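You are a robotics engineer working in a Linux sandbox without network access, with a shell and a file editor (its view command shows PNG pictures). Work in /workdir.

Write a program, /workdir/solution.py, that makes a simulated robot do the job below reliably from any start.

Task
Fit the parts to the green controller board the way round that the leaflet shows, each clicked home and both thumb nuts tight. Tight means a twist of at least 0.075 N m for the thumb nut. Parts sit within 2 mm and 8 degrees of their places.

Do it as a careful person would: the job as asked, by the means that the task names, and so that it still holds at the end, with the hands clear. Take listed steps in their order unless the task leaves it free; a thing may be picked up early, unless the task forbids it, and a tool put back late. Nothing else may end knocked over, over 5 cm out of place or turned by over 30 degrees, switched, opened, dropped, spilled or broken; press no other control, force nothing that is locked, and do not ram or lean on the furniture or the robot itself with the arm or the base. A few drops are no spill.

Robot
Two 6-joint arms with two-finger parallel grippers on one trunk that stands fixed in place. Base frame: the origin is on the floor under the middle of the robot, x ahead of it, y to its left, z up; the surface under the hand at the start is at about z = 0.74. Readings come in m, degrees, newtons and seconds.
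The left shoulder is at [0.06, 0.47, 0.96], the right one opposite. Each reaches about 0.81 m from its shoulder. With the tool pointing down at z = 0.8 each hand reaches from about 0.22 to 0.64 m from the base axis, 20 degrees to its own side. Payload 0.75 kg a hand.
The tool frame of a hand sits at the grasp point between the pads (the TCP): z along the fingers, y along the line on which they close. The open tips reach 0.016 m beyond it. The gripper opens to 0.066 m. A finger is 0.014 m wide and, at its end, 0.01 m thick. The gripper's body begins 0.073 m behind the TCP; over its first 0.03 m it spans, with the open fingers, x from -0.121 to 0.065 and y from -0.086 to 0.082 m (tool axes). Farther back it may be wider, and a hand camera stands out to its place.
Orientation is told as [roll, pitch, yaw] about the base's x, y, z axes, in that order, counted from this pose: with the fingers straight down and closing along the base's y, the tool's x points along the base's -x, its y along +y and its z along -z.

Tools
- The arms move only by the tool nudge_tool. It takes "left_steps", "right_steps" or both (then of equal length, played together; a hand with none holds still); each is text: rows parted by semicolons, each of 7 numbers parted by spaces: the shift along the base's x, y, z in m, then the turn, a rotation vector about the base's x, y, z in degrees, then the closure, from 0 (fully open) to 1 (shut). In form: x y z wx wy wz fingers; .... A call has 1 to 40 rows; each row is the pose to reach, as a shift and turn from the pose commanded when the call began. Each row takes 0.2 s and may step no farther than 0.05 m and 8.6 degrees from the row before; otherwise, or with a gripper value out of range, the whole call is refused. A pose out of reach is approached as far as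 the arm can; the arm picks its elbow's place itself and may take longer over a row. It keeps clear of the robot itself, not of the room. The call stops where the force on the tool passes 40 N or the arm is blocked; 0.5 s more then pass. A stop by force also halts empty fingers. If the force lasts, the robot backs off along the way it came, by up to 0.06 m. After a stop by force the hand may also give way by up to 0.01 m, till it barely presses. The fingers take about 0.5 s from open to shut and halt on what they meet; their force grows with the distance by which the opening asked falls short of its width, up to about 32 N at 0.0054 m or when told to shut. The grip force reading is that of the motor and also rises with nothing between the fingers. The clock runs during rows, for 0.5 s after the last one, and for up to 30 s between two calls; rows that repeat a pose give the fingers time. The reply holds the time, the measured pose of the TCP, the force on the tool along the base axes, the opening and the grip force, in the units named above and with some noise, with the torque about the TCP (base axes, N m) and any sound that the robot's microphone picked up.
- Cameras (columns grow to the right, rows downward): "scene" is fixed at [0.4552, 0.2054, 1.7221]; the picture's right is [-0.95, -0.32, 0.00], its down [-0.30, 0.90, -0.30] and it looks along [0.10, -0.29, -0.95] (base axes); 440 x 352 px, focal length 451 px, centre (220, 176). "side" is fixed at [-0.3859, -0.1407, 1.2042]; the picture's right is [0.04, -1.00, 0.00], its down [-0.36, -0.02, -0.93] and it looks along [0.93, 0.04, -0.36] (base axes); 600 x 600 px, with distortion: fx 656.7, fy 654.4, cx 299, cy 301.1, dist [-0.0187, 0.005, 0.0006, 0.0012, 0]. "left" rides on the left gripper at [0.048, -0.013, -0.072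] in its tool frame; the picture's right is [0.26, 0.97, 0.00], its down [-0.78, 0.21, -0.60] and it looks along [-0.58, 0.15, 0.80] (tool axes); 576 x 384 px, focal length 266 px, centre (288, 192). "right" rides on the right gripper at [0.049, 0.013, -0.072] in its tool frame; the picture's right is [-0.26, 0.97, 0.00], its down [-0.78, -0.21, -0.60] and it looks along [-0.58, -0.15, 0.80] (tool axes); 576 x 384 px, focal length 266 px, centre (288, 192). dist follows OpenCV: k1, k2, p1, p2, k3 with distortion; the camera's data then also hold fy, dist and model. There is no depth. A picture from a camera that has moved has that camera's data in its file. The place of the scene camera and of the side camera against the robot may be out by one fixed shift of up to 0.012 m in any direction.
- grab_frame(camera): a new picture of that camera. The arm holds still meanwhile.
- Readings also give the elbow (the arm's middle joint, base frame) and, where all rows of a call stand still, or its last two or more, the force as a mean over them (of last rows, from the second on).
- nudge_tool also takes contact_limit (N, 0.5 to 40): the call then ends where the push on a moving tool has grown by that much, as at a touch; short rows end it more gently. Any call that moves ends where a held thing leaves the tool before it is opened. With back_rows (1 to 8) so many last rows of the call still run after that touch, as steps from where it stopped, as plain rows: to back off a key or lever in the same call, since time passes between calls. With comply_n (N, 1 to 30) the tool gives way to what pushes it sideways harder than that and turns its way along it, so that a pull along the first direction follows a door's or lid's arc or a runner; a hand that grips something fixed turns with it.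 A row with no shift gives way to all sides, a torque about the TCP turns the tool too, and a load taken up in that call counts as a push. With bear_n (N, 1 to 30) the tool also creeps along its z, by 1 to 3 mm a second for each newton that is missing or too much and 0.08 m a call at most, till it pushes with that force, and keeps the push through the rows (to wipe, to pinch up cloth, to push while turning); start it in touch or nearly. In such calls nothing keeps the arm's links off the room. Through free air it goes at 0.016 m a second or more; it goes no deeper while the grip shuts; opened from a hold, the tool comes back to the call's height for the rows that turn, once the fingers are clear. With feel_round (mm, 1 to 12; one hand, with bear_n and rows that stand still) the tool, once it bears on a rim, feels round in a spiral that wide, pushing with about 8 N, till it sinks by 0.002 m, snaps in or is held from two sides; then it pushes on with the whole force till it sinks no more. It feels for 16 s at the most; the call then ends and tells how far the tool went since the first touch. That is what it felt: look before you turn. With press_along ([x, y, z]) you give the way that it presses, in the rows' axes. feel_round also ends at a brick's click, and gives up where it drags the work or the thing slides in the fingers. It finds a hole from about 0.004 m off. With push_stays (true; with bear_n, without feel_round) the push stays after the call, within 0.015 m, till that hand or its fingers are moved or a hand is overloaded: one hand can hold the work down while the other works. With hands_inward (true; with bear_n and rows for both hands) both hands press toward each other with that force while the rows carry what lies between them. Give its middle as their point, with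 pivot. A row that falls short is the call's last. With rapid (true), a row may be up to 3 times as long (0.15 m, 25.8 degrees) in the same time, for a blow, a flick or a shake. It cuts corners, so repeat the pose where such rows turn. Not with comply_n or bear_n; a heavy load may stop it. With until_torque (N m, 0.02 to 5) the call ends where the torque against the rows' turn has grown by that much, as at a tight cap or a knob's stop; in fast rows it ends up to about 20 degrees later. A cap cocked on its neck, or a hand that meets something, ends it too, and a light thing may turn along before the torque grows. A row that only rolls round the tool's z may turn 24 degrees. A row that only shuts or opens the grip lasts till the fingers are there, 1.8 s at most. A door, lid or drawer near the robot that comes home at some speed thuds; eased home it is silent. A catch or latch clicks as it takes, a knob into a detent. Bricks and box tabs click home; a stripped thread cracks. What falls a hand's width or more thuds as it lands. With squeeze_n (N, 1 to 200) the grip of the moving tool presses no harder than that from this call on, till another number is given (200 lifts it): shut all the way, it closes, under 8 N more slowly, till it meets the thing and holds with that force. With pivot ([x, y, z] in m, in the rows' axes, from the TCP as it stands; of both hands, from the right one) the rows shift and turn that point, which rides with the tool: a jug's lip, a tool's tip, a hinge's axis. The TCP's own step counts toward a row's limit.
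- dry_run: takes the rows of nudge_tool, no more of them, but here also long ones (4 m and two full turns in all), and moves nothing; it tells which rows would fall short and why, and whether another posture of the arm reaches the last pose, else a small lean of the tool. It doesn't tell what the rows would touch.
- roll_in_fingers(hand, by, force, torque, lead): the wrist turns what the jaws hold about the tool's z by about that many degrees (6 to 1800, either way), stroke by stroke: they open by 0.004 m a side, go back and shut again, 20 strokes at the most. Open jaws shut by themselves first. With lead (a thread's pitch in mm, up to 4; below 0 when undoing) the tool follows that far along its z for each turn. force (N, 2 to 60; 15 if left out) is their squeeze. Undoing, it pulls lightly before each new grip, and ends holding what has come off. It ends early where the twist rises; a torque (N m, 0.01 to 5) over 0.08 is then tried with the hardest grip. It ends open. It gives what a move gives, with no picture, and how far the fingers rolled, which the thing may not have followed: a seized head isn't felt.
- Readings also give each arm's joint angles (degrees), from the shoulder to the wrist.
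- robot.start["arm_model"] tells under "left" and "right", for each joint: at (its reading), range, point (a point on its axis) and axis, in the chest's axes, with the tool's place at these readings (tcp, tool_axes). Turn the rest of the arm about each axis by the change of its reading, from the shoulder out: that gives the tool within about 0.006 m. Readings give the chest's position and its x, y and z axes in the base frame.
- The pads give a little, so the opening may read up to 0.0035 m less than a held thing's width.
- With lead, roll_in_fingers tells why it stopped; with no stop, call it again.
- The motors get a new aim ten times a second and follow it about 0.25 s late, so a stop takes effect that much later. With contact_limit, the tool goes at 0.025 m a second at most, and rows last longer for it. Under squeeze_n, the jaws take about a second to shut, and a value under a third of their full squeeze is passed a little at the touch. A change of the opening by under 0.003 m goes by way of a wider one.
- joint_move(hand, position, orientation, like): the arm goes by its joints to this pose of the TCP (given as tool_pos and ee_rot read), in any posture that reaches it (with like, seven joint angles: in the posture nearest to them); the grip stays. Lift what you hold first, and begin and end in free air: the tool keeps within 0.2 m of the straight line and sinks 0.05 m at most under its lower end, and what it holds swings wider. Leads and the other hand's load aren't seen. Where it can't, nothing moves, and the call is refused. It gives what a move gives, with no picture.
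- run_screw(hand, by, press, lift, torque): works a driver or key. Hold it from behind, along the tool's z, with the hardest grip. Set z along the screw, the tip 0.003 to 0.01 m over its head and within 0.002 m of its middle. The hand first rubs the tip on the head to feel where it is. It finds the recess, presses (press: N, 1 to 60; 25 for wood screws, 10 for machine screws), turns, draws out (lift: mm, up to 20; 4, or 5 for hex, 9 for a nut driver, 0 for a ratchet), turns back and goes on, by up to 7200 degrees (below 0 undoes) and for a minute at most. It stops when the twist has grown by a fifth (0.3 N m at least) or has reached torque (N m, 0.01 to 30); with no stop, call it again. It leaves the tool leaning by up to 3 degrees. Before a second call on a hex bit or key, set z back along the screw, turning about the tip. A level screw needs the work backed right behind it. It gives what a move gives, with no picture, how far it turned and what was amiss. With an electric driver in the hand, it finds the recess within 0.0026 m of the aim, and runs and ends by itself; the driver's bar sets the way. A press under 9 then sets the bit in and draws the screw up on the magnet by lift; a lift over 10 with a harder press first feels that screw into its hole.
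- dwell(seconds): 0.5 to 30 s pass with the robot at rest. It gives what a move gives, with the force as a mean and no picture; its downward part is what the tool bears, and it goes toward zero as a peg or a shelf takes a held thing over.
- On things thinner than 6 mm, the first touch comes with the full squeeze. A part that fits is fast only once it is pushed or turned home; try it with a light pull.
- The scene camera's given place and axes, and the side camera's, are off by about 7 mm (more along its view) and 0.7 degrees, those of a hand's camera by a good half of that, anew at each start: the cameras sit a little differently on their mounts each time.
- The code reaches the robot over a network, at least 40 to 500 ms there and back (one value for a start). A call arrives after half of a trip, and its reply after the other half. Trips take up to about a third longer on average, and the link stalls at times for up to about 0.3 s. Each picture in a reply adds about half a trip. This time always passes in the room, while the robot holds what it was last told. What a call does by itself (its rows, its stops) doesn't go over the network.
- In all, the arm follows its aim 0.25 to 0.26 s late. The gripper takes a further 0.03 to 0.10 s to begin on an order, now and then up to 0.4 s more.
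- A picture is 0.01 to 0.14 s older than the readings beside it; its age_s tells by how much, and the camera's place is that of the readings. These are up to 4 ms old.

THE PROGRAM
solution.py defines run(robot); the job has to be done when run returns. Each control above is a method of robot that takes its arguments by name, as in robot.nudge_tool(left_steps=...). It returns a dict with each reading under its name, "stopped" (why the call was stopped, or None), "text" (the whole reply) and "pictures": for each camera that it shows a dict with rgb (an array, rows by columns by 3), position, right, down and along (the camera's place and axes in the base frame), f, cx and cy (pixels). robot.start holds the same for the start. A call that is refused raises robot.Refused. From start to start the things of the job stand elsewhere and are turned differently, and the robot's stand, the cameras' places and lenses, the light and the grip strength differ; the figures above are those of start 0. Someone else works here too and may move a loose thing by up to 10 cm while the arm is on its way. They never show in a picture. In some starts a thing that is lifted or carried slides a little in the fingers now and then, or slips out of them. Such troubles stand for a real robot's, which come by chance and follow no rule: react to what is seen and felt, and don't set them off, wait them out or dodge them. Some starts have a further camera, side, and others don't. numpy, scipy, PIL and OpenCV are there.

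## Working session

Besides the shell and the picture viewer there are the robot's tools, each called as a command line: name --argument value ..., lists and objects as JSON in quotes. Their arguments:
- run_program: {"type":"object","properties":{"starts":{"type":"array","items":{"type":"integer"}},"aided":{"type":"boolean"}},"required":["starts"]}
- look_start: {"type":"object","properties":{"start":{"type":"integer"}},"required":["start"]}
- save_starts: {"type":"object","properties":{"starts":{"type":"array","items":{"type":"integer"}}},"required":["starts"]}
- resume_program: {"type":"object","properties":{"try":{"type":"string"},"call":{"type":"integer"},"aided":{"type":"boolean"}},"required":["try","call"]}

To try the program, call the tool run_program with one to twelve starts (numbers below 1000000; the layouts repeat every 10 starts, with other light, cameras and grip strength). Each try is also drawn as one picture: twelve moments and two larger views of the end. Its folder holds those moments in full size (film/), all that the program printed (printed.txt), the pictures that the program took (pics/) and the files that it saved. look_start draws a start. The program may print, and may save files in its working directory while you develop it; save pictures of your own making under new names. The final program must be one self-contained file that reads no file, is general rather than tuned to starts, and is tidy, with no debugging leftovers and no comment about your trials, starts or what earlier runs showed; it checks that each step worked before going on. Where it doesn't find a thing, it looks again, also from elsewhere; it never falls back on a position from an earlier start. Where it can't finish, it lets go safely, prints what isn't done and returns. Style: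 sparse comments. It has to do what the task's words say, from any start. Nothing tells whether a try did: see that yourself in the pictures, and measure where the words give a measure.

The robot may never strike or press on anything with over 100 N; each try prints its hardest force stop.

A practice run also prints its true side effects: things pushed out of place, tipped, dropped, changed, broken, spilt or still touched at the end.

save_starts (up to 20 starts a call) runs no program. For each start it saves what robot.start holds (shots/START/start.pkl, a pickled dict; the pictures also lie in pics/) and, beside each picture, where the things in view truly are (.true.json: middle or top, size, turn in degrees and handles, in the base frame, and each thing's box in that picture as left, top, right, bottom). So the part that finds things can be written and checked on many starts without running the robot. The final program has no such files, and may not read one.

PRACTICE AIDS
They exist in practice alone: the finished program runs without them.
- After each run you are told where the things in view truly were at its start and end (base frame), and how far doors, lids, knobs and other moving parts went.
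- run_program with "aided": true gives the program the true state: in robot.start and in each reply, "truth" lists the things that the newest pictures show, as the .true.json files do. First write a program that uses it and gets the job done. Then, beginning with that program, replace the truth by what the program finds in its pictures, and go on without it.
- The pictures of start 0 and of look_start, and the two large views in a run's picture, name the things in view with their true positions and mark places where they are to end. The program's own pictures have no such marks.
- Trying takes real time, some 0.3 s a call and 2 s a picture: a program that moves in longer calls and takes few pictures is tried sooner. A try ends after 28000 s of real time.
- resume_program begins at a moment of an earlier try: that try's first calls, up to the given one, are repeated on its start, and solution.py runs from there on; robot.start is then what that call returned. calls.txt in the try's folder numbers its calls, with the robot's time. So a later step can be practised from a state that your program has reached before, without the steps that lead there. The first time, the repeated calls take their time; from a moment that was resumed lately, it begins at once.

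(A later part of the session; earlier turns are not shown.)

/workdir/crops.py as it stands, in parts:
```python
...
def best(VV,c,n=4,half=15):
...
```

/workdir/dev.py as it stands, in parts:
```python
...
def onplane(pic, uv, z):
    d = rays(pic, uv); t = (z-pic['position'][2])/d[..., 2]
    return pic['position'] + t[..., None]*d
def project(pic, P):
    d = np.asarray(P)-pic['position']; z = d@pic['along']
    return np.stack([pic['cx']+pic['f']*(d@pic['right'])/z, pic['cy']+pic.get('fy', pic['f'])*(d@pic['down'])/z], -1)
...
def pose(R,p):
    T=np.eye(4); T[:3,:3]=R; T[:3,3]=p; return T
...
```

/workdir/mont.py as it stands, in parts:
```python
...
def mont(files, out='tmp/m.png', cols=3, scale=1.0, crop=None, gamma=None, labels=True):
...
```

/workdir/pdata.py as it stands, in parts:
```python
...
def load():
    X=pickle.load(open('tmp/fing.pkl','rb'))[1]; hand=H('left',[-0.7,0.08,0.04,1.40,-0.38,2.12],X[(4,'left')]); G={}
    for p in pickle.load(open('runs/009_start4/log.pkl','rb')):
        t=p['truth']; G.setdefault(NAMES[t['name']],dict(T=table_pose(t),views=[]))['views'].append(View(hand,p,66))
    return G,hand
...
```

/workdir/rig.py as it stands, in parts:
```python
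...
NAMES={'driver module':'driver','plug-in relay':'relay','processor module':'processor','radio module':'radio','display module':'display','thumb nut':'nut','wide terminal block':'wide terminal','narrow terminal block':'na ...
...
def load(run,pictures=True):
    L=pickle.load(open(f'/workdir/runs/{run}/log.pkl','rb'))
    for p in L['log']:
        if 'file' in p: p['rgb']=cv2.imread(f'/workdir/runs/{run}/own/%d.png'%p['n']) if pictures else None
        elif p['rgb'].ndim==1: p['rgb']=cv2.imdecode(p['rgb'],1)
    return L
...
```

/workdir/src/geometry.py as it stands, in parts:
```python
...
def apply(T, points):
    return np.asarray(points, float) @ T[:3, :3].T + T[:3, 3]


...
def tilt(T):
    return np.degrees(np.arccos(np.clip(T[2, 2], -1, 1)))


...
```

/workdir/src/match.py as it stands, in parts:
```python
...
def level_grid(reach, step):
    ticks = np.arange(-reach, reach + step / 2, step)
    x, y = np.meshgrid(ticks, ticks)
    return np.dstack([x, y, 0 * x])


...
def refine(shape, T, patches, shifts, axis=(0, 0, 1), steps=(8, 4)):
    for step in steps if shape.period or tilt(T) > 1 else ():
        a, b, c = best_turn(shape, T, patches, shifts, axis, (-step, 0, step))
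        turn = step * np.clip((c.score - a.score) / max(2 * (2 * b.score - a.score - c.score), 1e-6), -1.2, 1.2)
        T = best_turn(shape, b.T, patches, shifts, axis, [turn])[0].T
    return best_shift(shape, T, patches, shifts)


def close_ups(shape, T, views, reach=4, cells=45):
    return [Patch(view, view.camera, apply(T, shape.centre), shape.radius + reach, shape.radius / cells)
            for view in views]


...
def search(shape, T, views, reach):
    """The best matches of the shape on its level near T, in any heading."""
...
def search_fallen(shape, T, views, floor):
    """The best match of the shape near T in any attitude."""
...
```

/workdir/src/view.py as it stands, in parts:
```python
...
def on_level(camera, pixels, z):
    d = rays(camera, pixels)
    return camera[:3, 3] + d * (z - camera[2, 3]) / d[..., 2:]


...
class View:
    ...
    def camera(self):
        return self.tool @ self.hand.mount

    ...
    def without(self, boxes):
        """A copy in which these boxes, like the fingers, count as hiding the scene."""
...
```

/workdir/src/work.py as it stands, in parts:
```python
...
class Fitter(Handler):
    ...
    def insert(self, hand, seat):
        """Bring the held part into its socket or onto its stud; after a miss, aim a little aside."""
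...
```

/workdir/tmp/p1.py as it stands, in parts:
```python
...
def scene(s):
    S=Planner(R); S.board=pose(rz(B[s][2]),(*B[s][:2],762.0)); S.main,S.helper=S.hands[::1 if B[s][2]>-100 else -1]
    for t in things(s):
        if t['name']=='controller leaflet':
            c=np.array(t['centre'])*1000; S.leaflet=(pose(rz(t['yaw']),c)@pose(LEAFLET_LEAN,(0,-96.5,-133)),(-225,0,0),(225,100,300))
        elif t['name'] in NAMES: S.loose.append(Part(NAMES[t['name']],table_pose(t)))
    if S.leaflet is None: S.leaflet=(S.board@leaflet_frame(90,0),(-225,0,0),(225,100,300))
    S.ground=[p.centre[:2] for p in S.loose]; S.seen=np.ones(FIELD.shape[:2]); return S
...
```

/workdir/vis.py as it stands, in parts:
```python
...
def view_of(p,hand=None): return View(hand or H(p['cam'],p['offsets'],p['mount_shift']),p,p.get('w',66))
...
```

View /workdir/tmp/m.png

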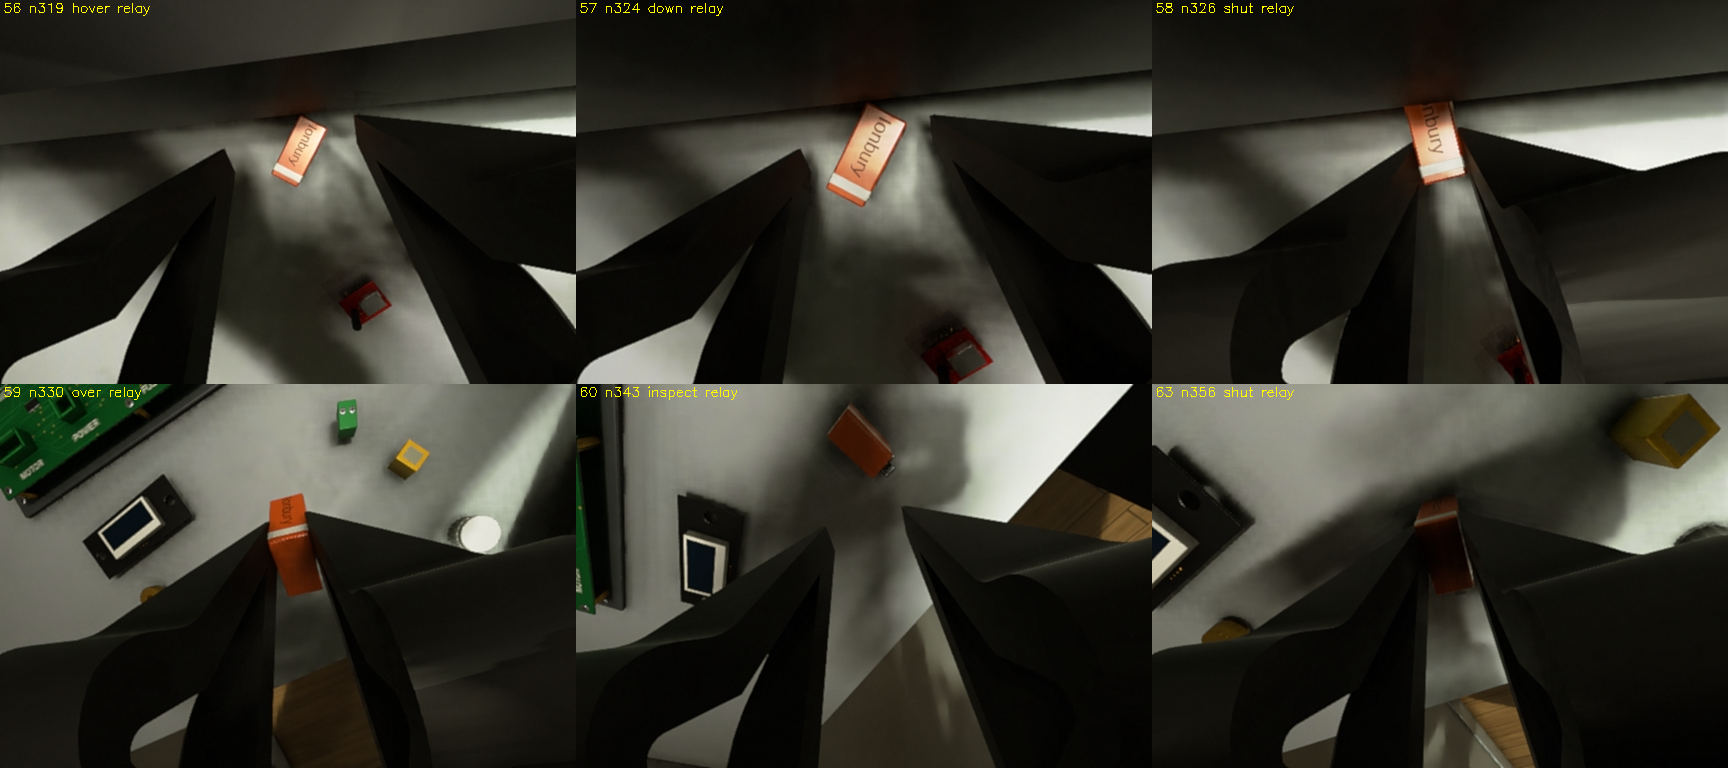

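```bash
cd /workdir; cat vis.py | head -50; cat > tmp/e1.py <<'E'
import sys; sys.path.insert(0,'/workdir')
from vis import *
from scene import *
L=load('032_start83')
P={p['n']:p for p in L['log']}
print([(n,p['tag']) for n,p in P.items() if 295<n<335])
for n,px in ((319,[(160,132),(305,116),(500,93)]),(324,[(100,124),(295,103),(500,81)]),(326,[(100,120),(280,101),(500,78)])):
    v=view_of(P[n]); c=v.camera
    print(n,c[:3,3]); 
    for z in (740,760,770,780,790): print('   ',z,on_level(c,px,z)[:,:2].round(1).tolist())
E
python tmp/e1.py
```

```text
"""offline helpers"""
from rig import *
from hand import *
from mont import mont
class H:
    def __init__(s,side,off,d): s.side=side; s.offsets=np.array(off,float); s.mount_shift=np.array(d,float); s.sightings=[]
    mount=Hand.mount
def table_pose(t):
    sh=SHAPES[NAMES[t['name']]]; R=rz(t['yaw']); p=np.array(t['centre'])*1000-R@sh.centre; p[2]=740; return pose(R,p)
def view_of(p,hand=None): return View(hand or H(p['cam'],p['offsets'],p['mount_shift']),p,p.get('w',66))
def overlay(shape,T,view,camera=None,size=200,label='',both=False,extra=3):
    camera=view.camera if camera is None else camera
    P=Patch(view,camera,apply(T,shape.centre),shape.radius+extra,0.1); n=len(P.ticks)
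    im=cv2.resize(P.rgb,(size,size),interpolation=cv2.INTER_CUBIC).clip(0); im=(255*(im/max(1.3,np.percentile(im,99))).clip(0,1)**0.7).astype(np.uint8)
    t=((np.arange(size)+.5)/size*n-.5-P.half).astype(np.float32)*P.cell/P.distance
    d=shape.draw(inv(P.frame)@T,t,t); e=(np.abs(d-np.roll(d,1,0)).sum(2)+np.abs(d-np.roll(d,1,1)).sum(2))>0.035
    o=im.copy(); o[e]=(o[e]*0.45+np.array([140,140,0])).astype(np.uint8)
    out=np.hstack([im,o]) if both else o
    out=np.ascontiguousarray(out[::-1,::-1,::-1]); cv2.putText(out,label,(3,12),0,0.4,(0,0,255),1); return out
[(307, 'inspect relay'), (319, 'hover relay'), (324, 'down relay'), (326, 'shut relay'), (330, 'over relay')]
319 [ 187.95 -306.71  885.09]
    740 [[167.6, -398.4], [167.0, -315.0], [165.6, -221.3]]
    760 [[170.4, -385.8], [169.9, -313.8], [168.7, -233.1]]
    770 [[171.8, -379.5], [171.3, -313.3], [170.2, -238.9]]
    780 [[173.2, -373.1], [172.8, -312.7], [171.8, -244.8]]
    790 [[174.6, -366.8], [174.2, -312.1], [173.3, -250.7]]
324 [ 186.09 -307.51  848.66]
    740 [[164.9, -403.0], [165.1, -316.7], [165.4, -242.8]]
    760 [[168.8, -385.4], [169.0, -315.0], [169.2, -254.7]]
    770 [[170.7, -376.6], [170.9, -314.1], [171.1, -260.7]]
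    780 [[172.7, -367.8], [172.8, -313.3], [173.0, -266.6]]
    790 [[174.6, -359.1], [174.8, -312.5], [174.9, -272.6]]
326 [ 185.69 -307.29  848.17]
    740 [[162.5, -402.0], [163.1, -322.2], [163.9, -242.8]]
    760 [[166.8, -384.5], [167.3, -319.5], [167.9, -254.7]]
    770 [[168.9, -375.7], [169.4, -318.1], [169.9, -260.7]]
    780 [[171.1, -366.9], [171.5, -316.7], [171.9, -266.6]]
    790 [[173.2, -358.2], [173.6, -315.3], [174.0, -272.6]]
```

```bash
cd /workdir; python - <<'E'
import sys; sys.path.insert(0,'/workdir')
from vis import *
from scene import *
L=load('032_start83')
ims=[]
for p in L['log']:
    if p['n'] in (307,319) or p['tag']=='survey':
        v=view_of(p); im=(255*(p['rgb']/255.)**0.5).astype(np.uint8)[:,:,::-1].copy()
        for x,z,c in ((155,740,(0,0,255)),(155,912,(0,0,255)),(173,780,(0,255,0))):
            pts=np.array([(x,y,z) for y in range(-600,600,20)],float)
            ok=apply(inv(v.camera),pts)[:,2]>10
            for u in project(v.camera,pts[ok]): 
                if abs(u).max()<2000: cv2.circle(im,tuple(int(a) for a in u),2,c,-1)
        cv2.putText(im,str(p['n'])+' '+str(v.camera[:3,3].round()),(3,12),0,0.45,(0,255,255),1)
        ims.append(im)
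import glob
ims=ims[3:]
sc=cv2.imread(glob.glob('shots/3/pics/*scene.png')[0]) if glob.glob('shots/3/pics/*scene.png') else pickle.load(open('shots/3/start.pkl','rb'))['pictures']['scene']['rgb'][:,:,::-1]
ims.append(cv2.resize(sc,(480,384)))
mont(ims,cols=3)
E
```

```text
(no output)
```

View /workdir/tmp/m.png

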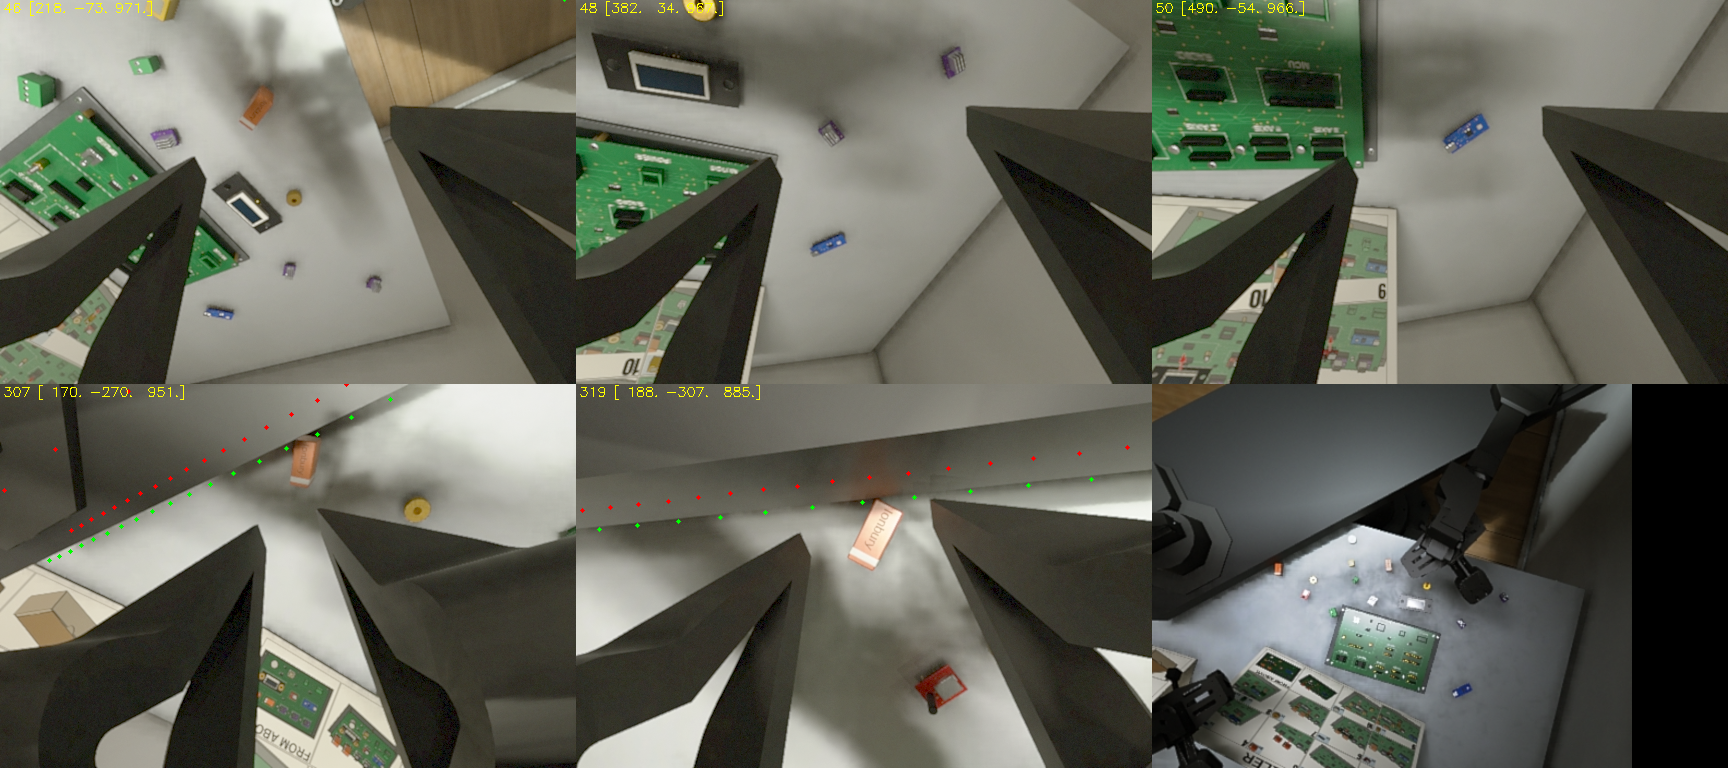

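```bash
cd /workdir; cat > tmp/e2.py <<'E'
import sys,glob,os; sys.path.insert(0,'/workdir')
from vis import *
from scene import *
ims=[]; cand=[]
for d in sorted(glob.glob('runs/032_*')):
    L=load(os.path.basename(d),False); best=[]
    for p in L['log']:
        if 'offsets' not in p: continue
        axes=np.array([p['right'],p['down'],p['along']]).T; c=pose(axes,np.array(p['position'])*1000)
        pts=np.array([(170,y,z) for y in range(-400,401,50) for z in (780,900)],float)
        u=project(c,pts); ok=(apply(inv(c),pts)[:,2]>10)&(u[:,0]>0)&(u[:,0]<576)&(u[:,1]>0)&(u[:,1]<200)
        if c[0,3]>240: best.append((min(ok[::2].sum(),ok[1::2].sum())*3+ok.sum(),os.path.basename(d),p))
    cand.append(max(best,key=lambda b:b[0]))
for s,d,p in sorted(cand,key=lambda b:-b[0])[:6]:
    p['rgb']=cv2.imread(f'runs/{d}/own/%d.png'%p['n']); v=view_of(p); im=(255*(p['rgb']/255.)**0.5).astype(np.uint8)[:,:,::-1].copy()
    for x,z,c in ((155,912,(0,0,255)),(178,780,(0,255,0)),(178,843,(255,0,0))):
        pts=np.array([(x,y,z) for y in range(-600,600,30)],float)
        ok=apply(inv(v.camera),pts)[:,2]>10
        for u in project(v.camera,pts[ok]): 
            if abs(u).max()<2000: cv2.circle(im,tuple(int(a) for a in u),2,c,-1)
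    cv2.putText(im,d+' '+str(p['n'])+' '+str(v.camera[:3,3].round()),(3,12),0,0.45,(0,255,255),1)
    ims.append(im)
mont(ims,cols=3)
E
python tmp/e2.py
```

```text
(no output)
```

View /workdir/tmp/m.png

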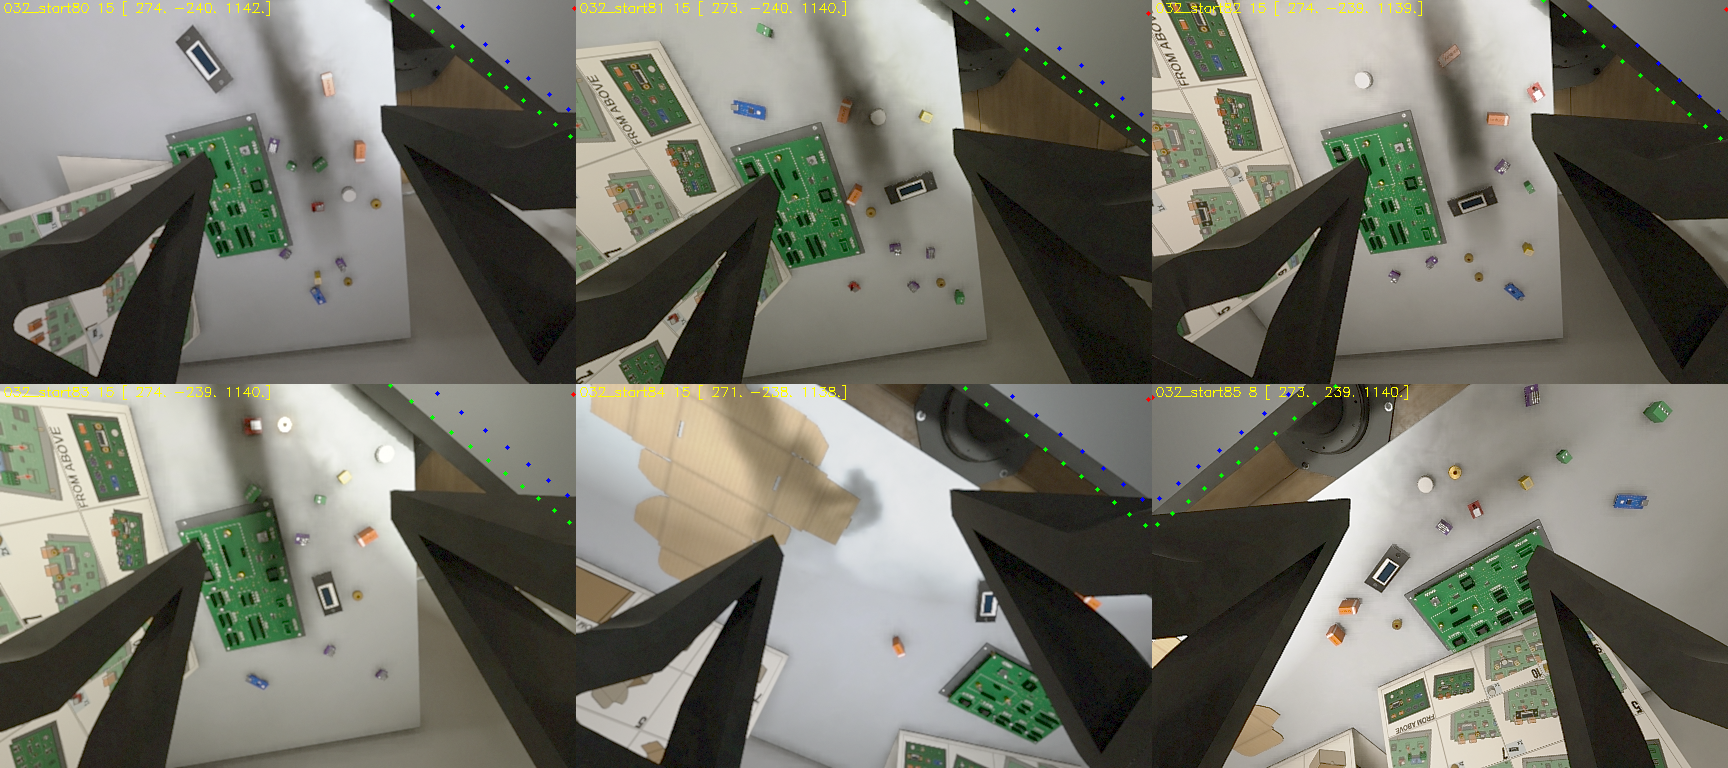

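```bash
cd /workdir; f(){ awk -v a=$2 -v b=$3 '$1>=a && $1<=b' runs/032_start$1/notes.txt | cut -c1-120; echo; }; f 86 55 76; f 86 300 330 | grep -A8 -B6 SLID; f 86 560 660 | head -70; f 86 1060 1100; f 88 70 115 | grep -B8 -A12 SLID; grep -B7 -A12 "SLID 5" runs/032_start88/notes.txt | cut -c1-120
```

```text
55 inspect driver 80 0.55 [0.3 -0.2 -5.7] 0.00 [407.1 -39.0 751.0]
55 plan driver right True 4.75 -36 [407.1 -39.0 751.0]
60   sight 98 0.65 [-0.5 -0.5 3.5]
69   down [0.2 0.8 0.6] 0.86
70   sight 101 0.70 [0.1 1.6 1.8]
71   width 6.00 -0.43 -5.23
72   hand 86 0.72 -0.40
73 SETBACK the grip on the driver failed

305   sight 543 0.76 [-0.1 0.2 0.2]
309   down [0.1 -1.3 0.6] 0.16
310   sight 615 0.79 [-0.1 -0.3 0.1]
311   width -1.00 0.12 -0.25
312   hand 481 0.78 -0.30
315   hand 467 0.68 2.20
315 SLID 6.00
315   board 38 [-0.3 -0.3 0.3 0.1 -0.0 0.1]
319   over [0.4 -0.2 0.2] (0, 0)
320     in [0.5 -0.5 4.8] 6.40
321     0 [0.2 -0.1 3.6] 9.90 False
322     5 [0.7 0.2 2.0] 13 False
323     5 [0.5 0.1 -0.9] 12 True
326 STEP 5 processor
330 inspect processor 665 0.63 [0.0 0.4 0.0] 0.00 [504.1 -76.2 747.0]
560   width -1.00 0.88 60
561   hand 195 0.51 0.20
564   hand 192 0.53 0.20
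564   board 30 [0.1 0.1 0.2 0.0 0.0 0.0]
573   over [0.7 -0.3 -0.6] (0, 0)
574     in [-2.0 0.1 3.6] 8.30
575     0 [-2.4 0.4 3.2] 7.90 False
576     5 [-2.7 0.5 2.8] 8.70 False
577     5 [-2.5 0.4 2.7] 14 False
580     pull -2.75 -4.60
581     pull -1.65 -5.70
582     pull 0.66 -6.00
583     pull 3.55 -6.60
583 MISS
587   hand 199 0.47 -0.90
587   board 30 [-0.0 -0.0 0.4 -0.0 0.0 0.0]
591   over [-0.2 -0.3 -0.1] (-1.7, 0)
592     in [0.4 -0.4 2.6] 7.00
593     0 [-1.5 0.3 2.3] 8.30 False
594     5 [-1.7 0.3 2.1] 6.70 False
595     5 [-1.3 0.1 1.9] 12 False
598     pull 1.82 -3.60
599     pull 2.32 -5.60
600     pull 4.22 -4.80
600 MISS
604   hand 201 0.50 -1.40
604 SETBACK the nut is out of place in the fingers
607   hand 180 0.46 -1.10
611   set down [-0.2 -0.7 -0.1]
619 inspect nut 233 0.60 [-2.3 0.5 -40.0] 0.00 [355.6 -283.4 746.6]
619 plan nut right True 0.91 3.00 [355.6 -283.4 746.6]
624   sight 253 0.66 [-0.2 -0.2 0.0]
628   down [0.3 0.4 0.5] -0.02
629   sight 248 0.56 [0.0 0.2 0.0]
630   width -1.30 -0.06 40
631   hand 191 0.45 0.50
634   hand 200 0.56 -0.10
634   board 33 [0.2 0.2 0.1 0.0 0.0 0.0]
638   over [-0.2 -0.1 0.5] (0, 0)
639     in [0.2 0.2 0.7] 10
642     pull -0.42 -7.10
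643     pull -0.32 -11
644     pull -0.21 -16
650   placed 1.37 0.75 [-0.7 -0.3]
650   strokes 0.00 [30.1 59.2 43.2 1.1 77.5 -0.5] -150 150
659   centre [0.9 0.4 0.5]

1061 inspect fuse 107 0.52 [-0.7 1.4 1.3] 0.00 [497.4 -290.6 751.0]
1061 plan fuse right True 0.74 -12 [497.4 -290.6 751.0]
1066   sight 217 0.79 [0.6 -0.2 -0.7]
1080   down [2.3 1.6 2.0] 0.28
1080 SETBACK the fingers did not get round the fuse
1084 inspect fuse 235 0.79 [-0.0 -0.1 -1.5] 0.00 [498.0 -290.7 751.0]
1084 plan fuse right True 0.92 6.00 [498.0 -290.7 751.0]
1089   sight 258 0.77 [0.1 -0.3 0.9]
1098   down [0.5 0.0 -0.1] 0.33
1099   sight 267 0.70 [-0.4 -0.1 0.6]
1100   width -1.00 -0.20 -1.56

82 inspect driver 30 0.38 [0.0 1.2 3.2] 0.00 [556.8 -32.0 751.0]
82 plan driver right True 4.72 -24 [556.8 -32.0 751.0]
87   sight 34 0.46 [-0.5 0.5 -1.1]
91   down [0.1 0.5 0.6] 0.32
92   sight 61 0.65 [0.2 -0.1 0.1]
93   width -0.70 0.33 1.07
94   hand 35 0.65 0.70
97   hand 57 0.84 1.00
97 SLID 6.00
97   board 43 [-0.2 -0.1 0.7 0.3 -0.3 -0.1]
106   over [-0.5 0.4 0.2] (0, 0)
107     in [0.2 0.2 3.4] 4.00
108     0 [1.3 -0.2 -1.4] 3.60 False
109     5 [1.5 -0.2 -3.5] 4.30 False
110     5 [1.5 -0.0 -3.7] 8.20 False
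111     5 [1.5 -0.0 -3.9] 10 False
112     5 [1.2 -0.1 -4.8] 14 False
113     5 [1.1 0.1 -7.5] 12 False
114     5 [1.5 -0.3 -9.1] 14 True

537 plan nut right True 0.55 -0.00 [321.9 -50.8 746.6]
540   sight 254 0.63 [-0.6 -0.8 0.0]
544   down [0.1 0.2 0.2] -1.17
545   sight 252 0.57 [0.4 0.2 0.0]
546   width -1.00 -0.42 60
547   hand 208 0.54 -0.20
550   hand 173 0.34 2.50
550 SLID 5.02
550   board 18 [0.1 0.1 0.1 -0.0 0.1 0.0]
554   over [0.2 0.0 -0.2] (0, 0)
555     in [0.4 -0.3 1.2] 11
558     pull -0.08 -11
559     pull 0.02 -16
565   placed 1.05 0.67 [-0.4 -0.3]
565   strokes 0.00 [24.7 27.9 103.7 0.6 46.7 -1.3] -150 150
574   centre [-0.1 0.3 0.8]
576    grip 16 [0.4 -0.1 -1.1]
578       300 False 150 0.00
582    grip 16 [-0.5 0.1 -1.1]
584       600 False 150 0.06
```

```bash
cd /workdir; cat > tmp/nut.py <<'E'
"""twist read at the end of each nut's last strokes"""
import sys,glob,os; sys.path.insert(0,'/workdir')
from rig import *
for d in sorted(sum((glob.glob(f'/workdir/runs/{a}*') for a in sys.argv[1:]),[])):
    L=load(os.path.basename(d),False); side=L['extra']['main']; C=L['calls']; out=[]
    runs=[]; 
    for c in C:
        if c['tag']=='tighten':
            if not runs or c['n']-runs[-1][-1]['n']>3: runs.append([])
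            runs[-1].append(c)
    notes=[l.split() for l in open(d+'/notes.txt')]
    for r in runs:
        held=[c for c in r if c['reply'].get(side+'_gripper_width',1)<0.018]
        stops=[c for c in r if c['reply'].get('stopped')]
        turned=[w[1] for w in notes if len(w)==5 and w[2] in('True','False') and r[0]['n']<=int(w[0])<=r[-1]['n']]
        out.append('turned %s stops %d last tz %s grip %.0f'%(turned[-3:],len(stops),[c['reply'][side+'_ft_torque'][2] for c in held[-2:]],held[-1]['reply'][side+'_finger_force']))
    print(d[-2:],' || '.join(out))
E
python tmp/nut.py 032
```

```text
80 turned ['1800', '2100', '2116'] stops 1 last tz [-0.05, 0.19] grip 32 || turned ['1800', '2099', '2103'] stops 2 last tz [-0.02, 0.13] grip 33
81 turned ['1800', '2083', '2093'] stops 2 last tz [0.01, 0.29] grip 33 || turned ['1800', '2100', '2105'] stops 1 last tz [0.0, 0.21] grip 33
82 turned ['1800', '2100', '2118'] stops 1 last tz [0.02, 0.15] grip 33 || turned ['1800', '2100', '2112'] stops 1 last tz [-0.03, 0.24] grip 33
83 turned ['1800', '2064', '2113'] stops 2 last tz [0.0, 0.26] grip 33 || turned ['1800', '2073', '2078'] stops 2 last tz [0.06, 0.14] grip 33
84 turned ['2100', '2164', '2202'] stops 2 last tz [-0.03, 0.21] grip 33 || turned ['1800', '2096', '2100'] stops 2 last tz [-0.04, 0.11] grip 34
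85 turned ['1800', '2100', '2153'] stops 1 last tz [-0.01, 0.2] grip 21 || turned ['1800', '2100', '2105'] stops 1 last tz [0.01, 0.16] grip 21
86 turned ['1800', '2100', '2104'] stops 1 last tz [-0.02, 0.11] grip 22 || turned ['1800', '2100', '2138'] stops 1 last tz [-0.09, 0.19] grip 22
87 turned ['1800', '2100', '2104'] stops 1 last tz [-0.08, 0.13] grip 32 || turned ['1800', '2100', '2103'] stops 1 last tz [0.02, 0.12] grip 33
88 turned ['2191', '2310', '2315'] stops 3 last tz [0.0, 0.13] grip 23 || turned ['1800', '2100', '2107'] stops 1 last tz [-0.04, 0.06] grip 23
89 turned ['1800', '2087', '2102'] stops 2 last tz [0.01, 0.16] grip 31 || turned ['1800', '2100', '2112'] stops 1 last tz [-0.1, 0.27] grip 31
```

```bash
cd /workdir; cat > tmp/f1.py <<'E'
"""upright against fallen match on all-round inspections"""
import sys,os; sys.path.insert(0,'/workdir')
from vis import *
from work import *
for run in sys.argv[1:]:
    L=load(run,False); P=L['log']; notes=[l.replace('[',' ').replace(']',' ').split() for l in open(f'runs/{run}/notes.txt')]
    for w in notes:
        if len(w)>3 and w[1]=='inspect':
            n=int(w[0]); name=w[2] if w[2] in SHAPES else w[2]+' '+w[3]; c=np.array(w[-3:],float)
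            i=[k for k,p in enumerate(P) if p['n']<=n][-1]; ps=[p for p in P[i-2:i+1] if p['tag']=='inspect '+name and n-p['n']<14]
            if len(ps)<2: continue
            ts=[t for p in ps for t in p['truth'] or [] if NAMES.get(t['name'])==name and norm(np.array(t['centre'])*1000-c)<25]
            for p in ps: p['rgb']=cv2.imread(f'runs/{run}/own/%d.png'%p['n'])
            views=[view_of(p).without([BEAM]) for p in ps]; sh=SHAPES[name]; T=pose(None,c-sh.centre); t0=time.time()
            f=search_fallen(sh,T,views,TABLE); f2=refine(sh,f.T,close_ups(sh,f.T,views),level_grid(2,0.1)); u=search(sh,pose(None,(*f.T[:2,3],TABLE)) if tilt(f.T)<15 else pose(None,(*c[:2],TABLE)),views,10)[0]
            print(run[-2:],n,name,len(ps),'true tilt',ts[0]['tilt'] if ts else None,'| fallen %.0f %.2f tilt %.0f z %.0f| upright %.0f %.2f | ratio %.2f'%(f2.score,f2.share,tilt(f2.T),apply(f2.T,sh.centre)[2],u.score,u.share,u.score/f2.score),'%.0fs'%(time.time()-t0),flush=True)
E
ls runs/031_start77/own | wc -l; (python tmp/f1.py 031_start77 031_start60 > tmp/f1a.txt 2>&1 &) ; timeout 550 python tmp/f1.py 032_start83 031_start79 > tmp/f1b.txt 2>&1; cat tmp/f1a.txt tmp/f1b.txt | cut -c1-130
```

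```text
348
77 105 driver 3 true tilt 0 | fallen 124 0.64 tilt 1 z 753| upright 101 0.54 | ratio 0.82 10s
77 181 relay 3 true tilt 155 | fallen 616 0.72 tilt 155 z 781| upright 432 0.18 | ratio 0.70 7s
77 219 relay 3 true tilt 0 | fallen 592 0.75 tilt 1 z 756| upright 592 0.75 | ratio 1.00 7s
77 319 fuse 3 true tilt None | fallen 37 0.39 tilt 133 z 763| upright 22 0.33 | ratio 0.59 6s
77 329 fuse 3 true tilt None | fallen 32 0.37 tilt 83 z 766| upright 19 0.37 | ratio 0.62 7s
77 341 fuse 3 true tilt 0 | fallen 205 0.52 tilt 2 z 751| upright 207 0.52 | ratio 1.01 6s
77 416 fuse 3 true tilt 0 | fallen 193 0.54 tilt 2 z 751| upright 195 0.54 | ratio 1.01 7s
77 447 fuse 3 true tilt 0 | fallen 197 0.51 tilt 1 z 751| upright 198 0.51 | ratio 1.00 7s
77 508 fuse 3 true tilt 90 | fallen 279 0.52 tilt 90 z 747| upright 167 0.22 | ratio 0.60 6s
77 549 fuse 3 true tilt 90 | fallen 272 0.48 tilt 90 z 747| upright 166 0.21 | ratio 0.61 6s
77 597 fuse 3 true tilt 0 | fallen 198 0.60 tilt 2 z 751| upright 202 0.62 | ratio 1.02 6s
77 636 fuse 3 true tilt 0 | fallen 194 0.59 tilt 2 z 751| upright 197 0.60 | ratio 1.02 6s
77 694 fuse 3 true tilt None | fallen 43 0.40 tilt 90 z 770| upright 16 0.28 | ratio 0.37 6s
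77 710 knob 2 true tilt 0 | fallen 26 0.48 tilt 0 z 749| upright 26 0.48 | ratio 0.97 2s
77 716 knob 2 true tilt 0 | fallen 30 0.52 tilt 0 z 749| upright 31 0.52 | ratio 1.01 2s
77 760 knob 3 true tilt 180 | fallen 29 0.48 tilt 176 z 749| upright 18 0.41 | ratio 0.64 4s
77 780 knob 3 true tilt 180 | fallen 28 0.49 tilt 178 z 749| upright 17 0.41 | ratio 0.63 4s
77 884 knob 3 true tilt None | fallen -1 0.22 tilt 0 z 775| upright -13 0.10 | ratio 17.10 3s
77 947 knob 3 true tilt None | fallen 3 0.27 tilt 20 z 758| upright -10 0.15 | ratio -3.88 4s
77 1005 knob 3 true tilt None | fallen -6 0.19 tilt 29 z 755| upright -19 0.10 | ratio 3.14 4s
77 1029 knob 3 true tilt 180 | fallen 29 0.50 tilt 178 z 749| upright 21 0.44 | ratio 0.72 4s
77 1133 knob 3 true tilt 180 | fallen 5 0.30 tilt 13 z 751| upright 4 0.29 | ratio 0.90 4s
77 1147 knob 3 true tilt 180 | fallen 3 0.29 tilt 134 z 754| upright -8 0.18 | ratio -2.48 5s
77 1199 knob 3 true tilt None | fallen 4 0.30 tilt 86 z 759| upright -14 0.16 | ratio -3.13 4s
77 1225 knob 3 true tilt 180 | fallen 14 0.37 tilt 178 z 749| upright 13 0.37 | ratio 0.93 4s
77 1242 knob 3 true tilt None | fallen 2 0.28 tilt 77 z 753| upright -21 0.12 | ratio -11.45 4s
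77 1276 fuse 3 true tilt None | fallen 36 0.35 tilt 142 z 765| upright 23 0.33 | ratio 0.65 6s
77 1315 fuse 3 true tilt None | fallen 175 0.16 tilt 103 z 753| upright 101 0.17 | ratio 0.58 6s
77 1386 fuse 3 true tilt None | fallen 164 0.14 tilt 98 z 753| upright 111 0.09 | ratio 0.68 6s
77 1450 fuse 3 true tilt None | fallen 232 0.18 tilt 90 z 754| upright 164 0.20 | ratio 0.71 6s
77 1467 fuse 2 true tilt None | fallen -6 0.36 tilt 148 z 754| upright -13 0.32 | ratio 2.31 3s
77 1497 fuse 3 true tilt None | fallen 14 0.35 tilt 44 z 767| upright 3 0.23 | ratio 0.22 6s
77 1536 fuse 3 true tilt None | fallen 207 0.16 tilt 96 z 750| upright 129 0.08 | ratio 0.62 6s
77 1579 fuse 3 true tilt None | fallen 174 0.13 tilt 101 z 753| upright 111 0.07 | ratio 0.63 7s
77 1645 fuse 3 true tilt None | fallen 244 0.13 tilt 84 z 753| upright 155 0.08 | ratio 0.64 6s
77 1701 fuse 3 true tilt None | fallen 249 0.24 tilt 90 z 758| upright 159 0.11 | ratio 0.64 6s
77 1720 fuse 3 true tilt None | fallen 220 0.07 tilt 92 z 755| upright 139 0.08 | ratio 0.63 6s
77 1777 fuse 3 true tilt None | fallen 172 0.25 tilt 113 z 761| upright 100 0.11 | ratio 0.58 6s
77 1827 fuse 3 true tilt None | fallen 162 0.15 tilt 107 z 753| upright 95 0.07 | ratio 0.58 6s
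77 1846 fuse 3 true tilt None | fallen 6 0.47 tilt 83 z 754| upright -4 0.28 | ratio -0.67 7s
77 1858 knob 3 true tilt 180 | fallen 10 0.35 tilt 7 z 750| upright 9 0.34 | ratio 0.91 4s
77 1873 knob 3 true tilt None | fallen 4 0.30 tilt 94 z 762| upright -17 0.12 | ratio -3.72 4s
77 1888 knob 3 true tilt 180 | fallen 1 0.26 tilt 133 z 753| upright 3 0.28 | ratio 3.22 4s
77 1955 knob 3 true tilt None | fallen 13 0.37 tilt 94 z 756| upright -16 0.14 | ratio -1.24 4s
77 2005 knob 3 true tilt None | fallen 1 0.27 tilt 92 z 760| upright -17 0.14 | ratio -14.70 4s
77 2027 knob 3 true tilt None | fallen 5 0.30 tilt 83 z 761| upright -10 0.17 | ratio -2.00 4s
77 2119 knob 3 true tilt 180 | fallen 18 0.40 tilt 177 z 749| upright 16 0.39 | ratio 0.88 4s
77 2164 knob 3 true tilt None | fallen -11 0.13 tilt 51 z 754| upright -24 0.06 | ratio 2.27 4s
77 2189 knob 3 true tilt None | fallen -4 0.18 tilt 60 z 761| upright -18 0.07 | ratio 4.39 5s
77 2243 knob 3 true tilt None | fallen 3 0.28 tilt 76 z 753| upright -19 0.12 | ratio -6.64 4s
77 2279 knob 3 true tilt None | fallen -1 0.26 tilt 95 z 752| upright -29 0.07 | ratio 49.95 5s
77 2333 knob 3 true tilt None | fallen -12 0.12 tilt 58 z 754| upright -24 0.08 | ratio 2.04 4s
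77 2362 knob 3 true tilt None | fallen -10 0.14 tilt 11 z 759| upright -15 0.11 | ratio 1.47 4s
77 2390 knob 3 true tilt None | fallen -3 0.23 tilt 97 z 759| upright -13 0.16 | ratio 5.09 4s
60 86 driver 2 true tilt 0 | fallen 64 0.57 tilt 7 z 754| upright 66 0.60 | ratio 1.04 6s
60 314 processor 3 true tilt 174 | fallen 490 0.61 tilt 173 z 747| upright 150 0.24 | ratio 0.31 9s
60 357 processor 3 true tilt 174 | fallen 472 0.62 tilt 173 z 747| upright 125 0.24 | ratio 0.26 9s
60 400 processor 3 true tilt 174 | fallen 470 0.63 tilt 173 z 747| upright 143 0.29 | ratio 0.30 9s
60 443 processor 3 true tilt 174 | fallen 470 0.61 tilt 174 z 747| upright 105 0.23 | ratio 0.22 9s
60 512 processor 3 true tilt None | fallen 68 0.15 tilt 131 z 780| upright -204 0.15 | ratio -2.99 9s
60 528 processor 3 true tilt 0 | fallen 478 0.68 tilt 1 z 748| upright 470 0.66 | ratio 0.98 10s
60 613 processor 3 true tilt 11 | fallen 346 0.66 tilt 13 z 775| upright 41 0.28 | ratio 0.12 9s
60 650 processor 3 true tilt 0 | fallen 436 0.67 tilt 4 z 748| upright 434 0.65 | ratio 1.00 9s
83 473 relay 3 true tilt 90 | fallen 392 0.71 tilt 90 z 783| upright 171 0.29 | ratio 0.44 7s
83 511 relay 3 true tilt 0 | fallen 448 0.75 tilt 1 z 755| upright 446 0.75 | ratio 0.99 8s
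79 105 processor 3 true tilt 0 | fallen 640 0.70 tilt 3 z 749| upright 626 0.67 | ratio 0.98 10s
79 151 processor 3 true tilt 0 | fallen 635 0.66 tilt 4 z 748| upright 616 0.61 | ratio 0.97 10s
79 277 processor 3 true tilt 0 | fallen 492 0.62 tilt 3 z 748| upright 473 0.57 | ratio 0.96 10s
79 349 radio 3 true tilt 146 | fallen 239 0.61 tilt 149 z 747| upright 80 0.25 | ratio 0.33 9s
79 361 radio 3 true tilt 146 | fallen 218 0.61 tilt 147 z 747| upright 51 0.21 | ratio 0.24 8s
79 380 radio 3 true tilt None | fallen 145 0.16 tilt 160 z 754| upright 75 0.10 | ratio 0.52 8s
79 392 radio 3 true tilt None | fallen 258 0.22 tilt 164 z 760| upright 150 0.17 | ratio 0.58 8s
79 404 radio 3 true tilt None | fallen 216 0.38 tilt 153 z 761| upright 97 0.23 | ratio 0.45 8s
79 420 radio 3 true tilt None | fallen 264 0.27 tilt 142 z 764| upright 148 0.15 | ratio 0.56 9s
79 425 radio 3 true tilt None | fallen 15 0.34 tilt 71 z 756| upright 2 0.27 | ratio 0.10 7s
79 435 radio 3 true tilt None | fallen 17 0.29 tilt 83 z 755| upright 6 0.32 | ratio 0.34 7s
79 451 radio 3 true tilt None | fallen 229 0.38 tilt 157 z 764| upright 137 0.15 | ratio 0.60 8s
79 476 radio 3 true tilt None | fallen 228 0.18 tilt 156 z 763| upright 148 0.21 | ratio 0.65 8s
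79 505 radio 3 true tilt 146 | fallen 218 0.61 tilt 148 z 747| upright 40 0.07 | ratio 0.19 8s
79 522 radio 2 true tilt None | fallen 67 0.24 tilt 88 z 767| upright 12 0.15 | ratio 0.19 5s
79 526 radio 3 true tilt None | fallen 26 0.39 tilt 104 z 755| upright -0 0.19 | ratio -0.02 6s
79 570 wide terminal 3 true tilt 51 | fallen 362 0.57 tilt 50 z 749| upright 193 0.17 | ratio 0.53 10s
79 609 wide terminal 3 true tilt 0 | fallen 275 0.66 tilt 1 z 752| upright 271 0.63 | ratio 0.98 9s
79 691 narrow terminal 3 true tilt None | fallen 255 0.12 tilt 87 z 772| upright 158 0.12 | ratio 0.62 9s
79 706 narrow terminal 3 true tilt 90 | fallen 226 0.56 tilt 88 z 748| upright 121 0.21 | ratio 0.54 8s
79 745 narrow terminal 3 true tilt 90 | fallen 142 0.48 tilt 95 z 749| upright 79 0.20 | ratio 0.55 8s
79 811 narrow terminal 3 true tilt 90 | fallen 143 0.52 tilt 89 z 749| upright 78 0.23 | ratio 0.55 8s
79 879 narrow terminal 3 true tilt 90 | fallen 172 0.45 tilt 87 z 748| upright 95 0.14 | ratio 0.55 8s
79 925 narrow terminal 3 true tilt 90 | fallen 153 0.50 tilt 92 z 748| upright 86 0.23 | ratio 0.56 8s
79 982 narrow terminal 3 true tilt 90 | fallen 148 0.55 tilt 89 z 748| upright 79 0.23 | ratio 0.53 8s
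79 1052 narrow terminal 3 true tilt 90 | fallen 153 0.49 tilt 89 z 748| upright 78 0.17 | ratio 0.51 7s
79 1109 narrow terminal 3 true tilt 90 | fallen 155 0.54 tilt 93 z 748| upright 86 0.26 | ratio 0.55 8s
79 1148 narrow terminal 3 true tilt 90 | fallen 157 0.49 tilt 92 z 748| upright 90 0.23 | ratio 0.57 8s
79 1205 narrow terminal 3 true tilt 90 | fallen 153 0.54 tilt 91 z 749| upright 86 0.24 | ratio 0.56 8s
79 1249 narrow terminal 3 true tilt 90 | fallen 157 0.54 tilt 93 z 748| upright 90 0.25 | ratio 0.58 8s
79 1309 narrow terminal 3 true tilt 90 | fallen 194 0.58 tilt 90 z 746| upright 83 0.20 | ratio 0.43 9s
79 1359 radio 3 true tilt 146 | fallen 273 0.64 tilt 148 z 747| upright 102 0.29 | ratio 0.38 8s
79 1370 radio 3 true tilt 146 | fallen 273 0.64 tilt 148 z 747| upright 112 0.32 | ratio 0.41 7s
79 1396 radio 3 true tilt 146 | fallen 233 0.61 tilt 148 z 747| upright 76 0.23 | ratio 0.32 7s
79 1437 radio 3 true tilt 146 | fallen 286 0.67 tilt 148 z 747| upright 107 0.29 | ratio 0.37 8s
79 1457 radio 3 true tilt None | fallen 266 0.31 tilt 159 z 764| upright 130 0.12 | ratio 0.49 8s
79 1473 radio 3 true tilt None | fallen 28 0.15 tilt 154 z 765| upright -1 0.09 | ratio -0.03 7s
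79 1542 radio 3 true tilt None | fallen 151 0.11 tilt 172 z 751| upright 93 0.11 | ratio 0.62 8s
79 1547 radio 3 true tilt None | fallen 68 0.11 tilt 125 z 755| upright 3 0.18 | ratio 0.04 8s
79 1554 radio 3 true tilt None | fallen 54 0.16 tilt 143 z 748| upright 20 0.11 | ratio 0.36 7s
79 1572 radio 3 true tilt None | fallen 115 0.11 tilt 173 z 764| upright 69 0.09 | ratio 0.60 8s
79 1590 radio 3 true tilt None | fallen 267 0.34 tilt 154 z 765| upright 135 0.14 | ratio 0.51 8s
79 1648 radio 3 true tilt 146 | fallen 230 0.60 tilt 149 z 747| upright 78 0.25 | ratio 0.34 7s
79 1665 radio 3 true tilt None | fallen 1 0.16 tilt 94 z 754| upright 0 0.03 | ratio 0.07 8s
79 1684 radio 3 true tilt None | fallen 278 0.35 tilt 155 z 766| upright 159 0.17 | ratio 0.57 8s
79 1696 narrow terminal 3 true tilt 90 | fallen 201 0.49 tilt 96 z 746| upright 91 0.15 | ratio 0.45 8s
79 1741 narrow terminal 3 true tilt 90 | fallen 229 0.53 tilt 92 z 746| upright 97 0.13 | ratio 0.42 7s
79 1772 narrow terminal 3 true tilt None | fallen 68 0.30 tilt 63 z 760| upright 38 0.17 | ratio 0.57 7s
79 1791 narrow terminal 3 true tilt None | fallen 67 0.22 tilt 75 z 758| upright 42 0.16 | ratio 0.63 7s
79 1841 narrow terminal 3 true tilt None | fallen 228 0.15 tilt 89 z 775| upright 150 0.13 | ratio 0.66 8s
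79 1857 narrow terminal 3 true tilt None | fallen 229 0.19 tilt 75 z 759| upright 163 0.13 | ratio 0.71 8s
79 1868 narrow terminal 3 true tilt None | fallen 71 0.22 tilt 114 z 762| upright 36 0.12 | ratio 0.50 8s
79 1879 narrow terminal 3 true tilt None | fallen 79 0.21 tilt 110 z 761| upright 44 0.13 | ratio 0.55 8s
79 1896 narrow terminal 3 true tilt None | fallen 233 0.22 tilt 89 z 759| upright 149 0.17 | ratio 0.64 8s
79 1911 narrow terminal 3 true tilt None | fallen 241 0.20 tilt 84 z 759| upright 166 0.18 | ratio 0.69 8s
79 1918 narrow terminal 3 true tilt None | fallen 59 0.33 tilt 67 z 756| upright 39 0.19 | ratio 0.67 8s
79 1937 narrow terminal 3 true tilt None | fallen 59 0.19 tilt 125 z 759| upright 38 0.12 | ratio 0.64 8s
79 1959 narrow terminal 3 true tilt None | fallen 239 0.21 tilt 72 z 761| upright 158 0.16 | ratio 0.66 7s
79 1979 narrow terminal 3 true tilt None | fallen 54 0.18 tilt 77 z 761| upright 16 0.08 | ratio 0.30 7s
```

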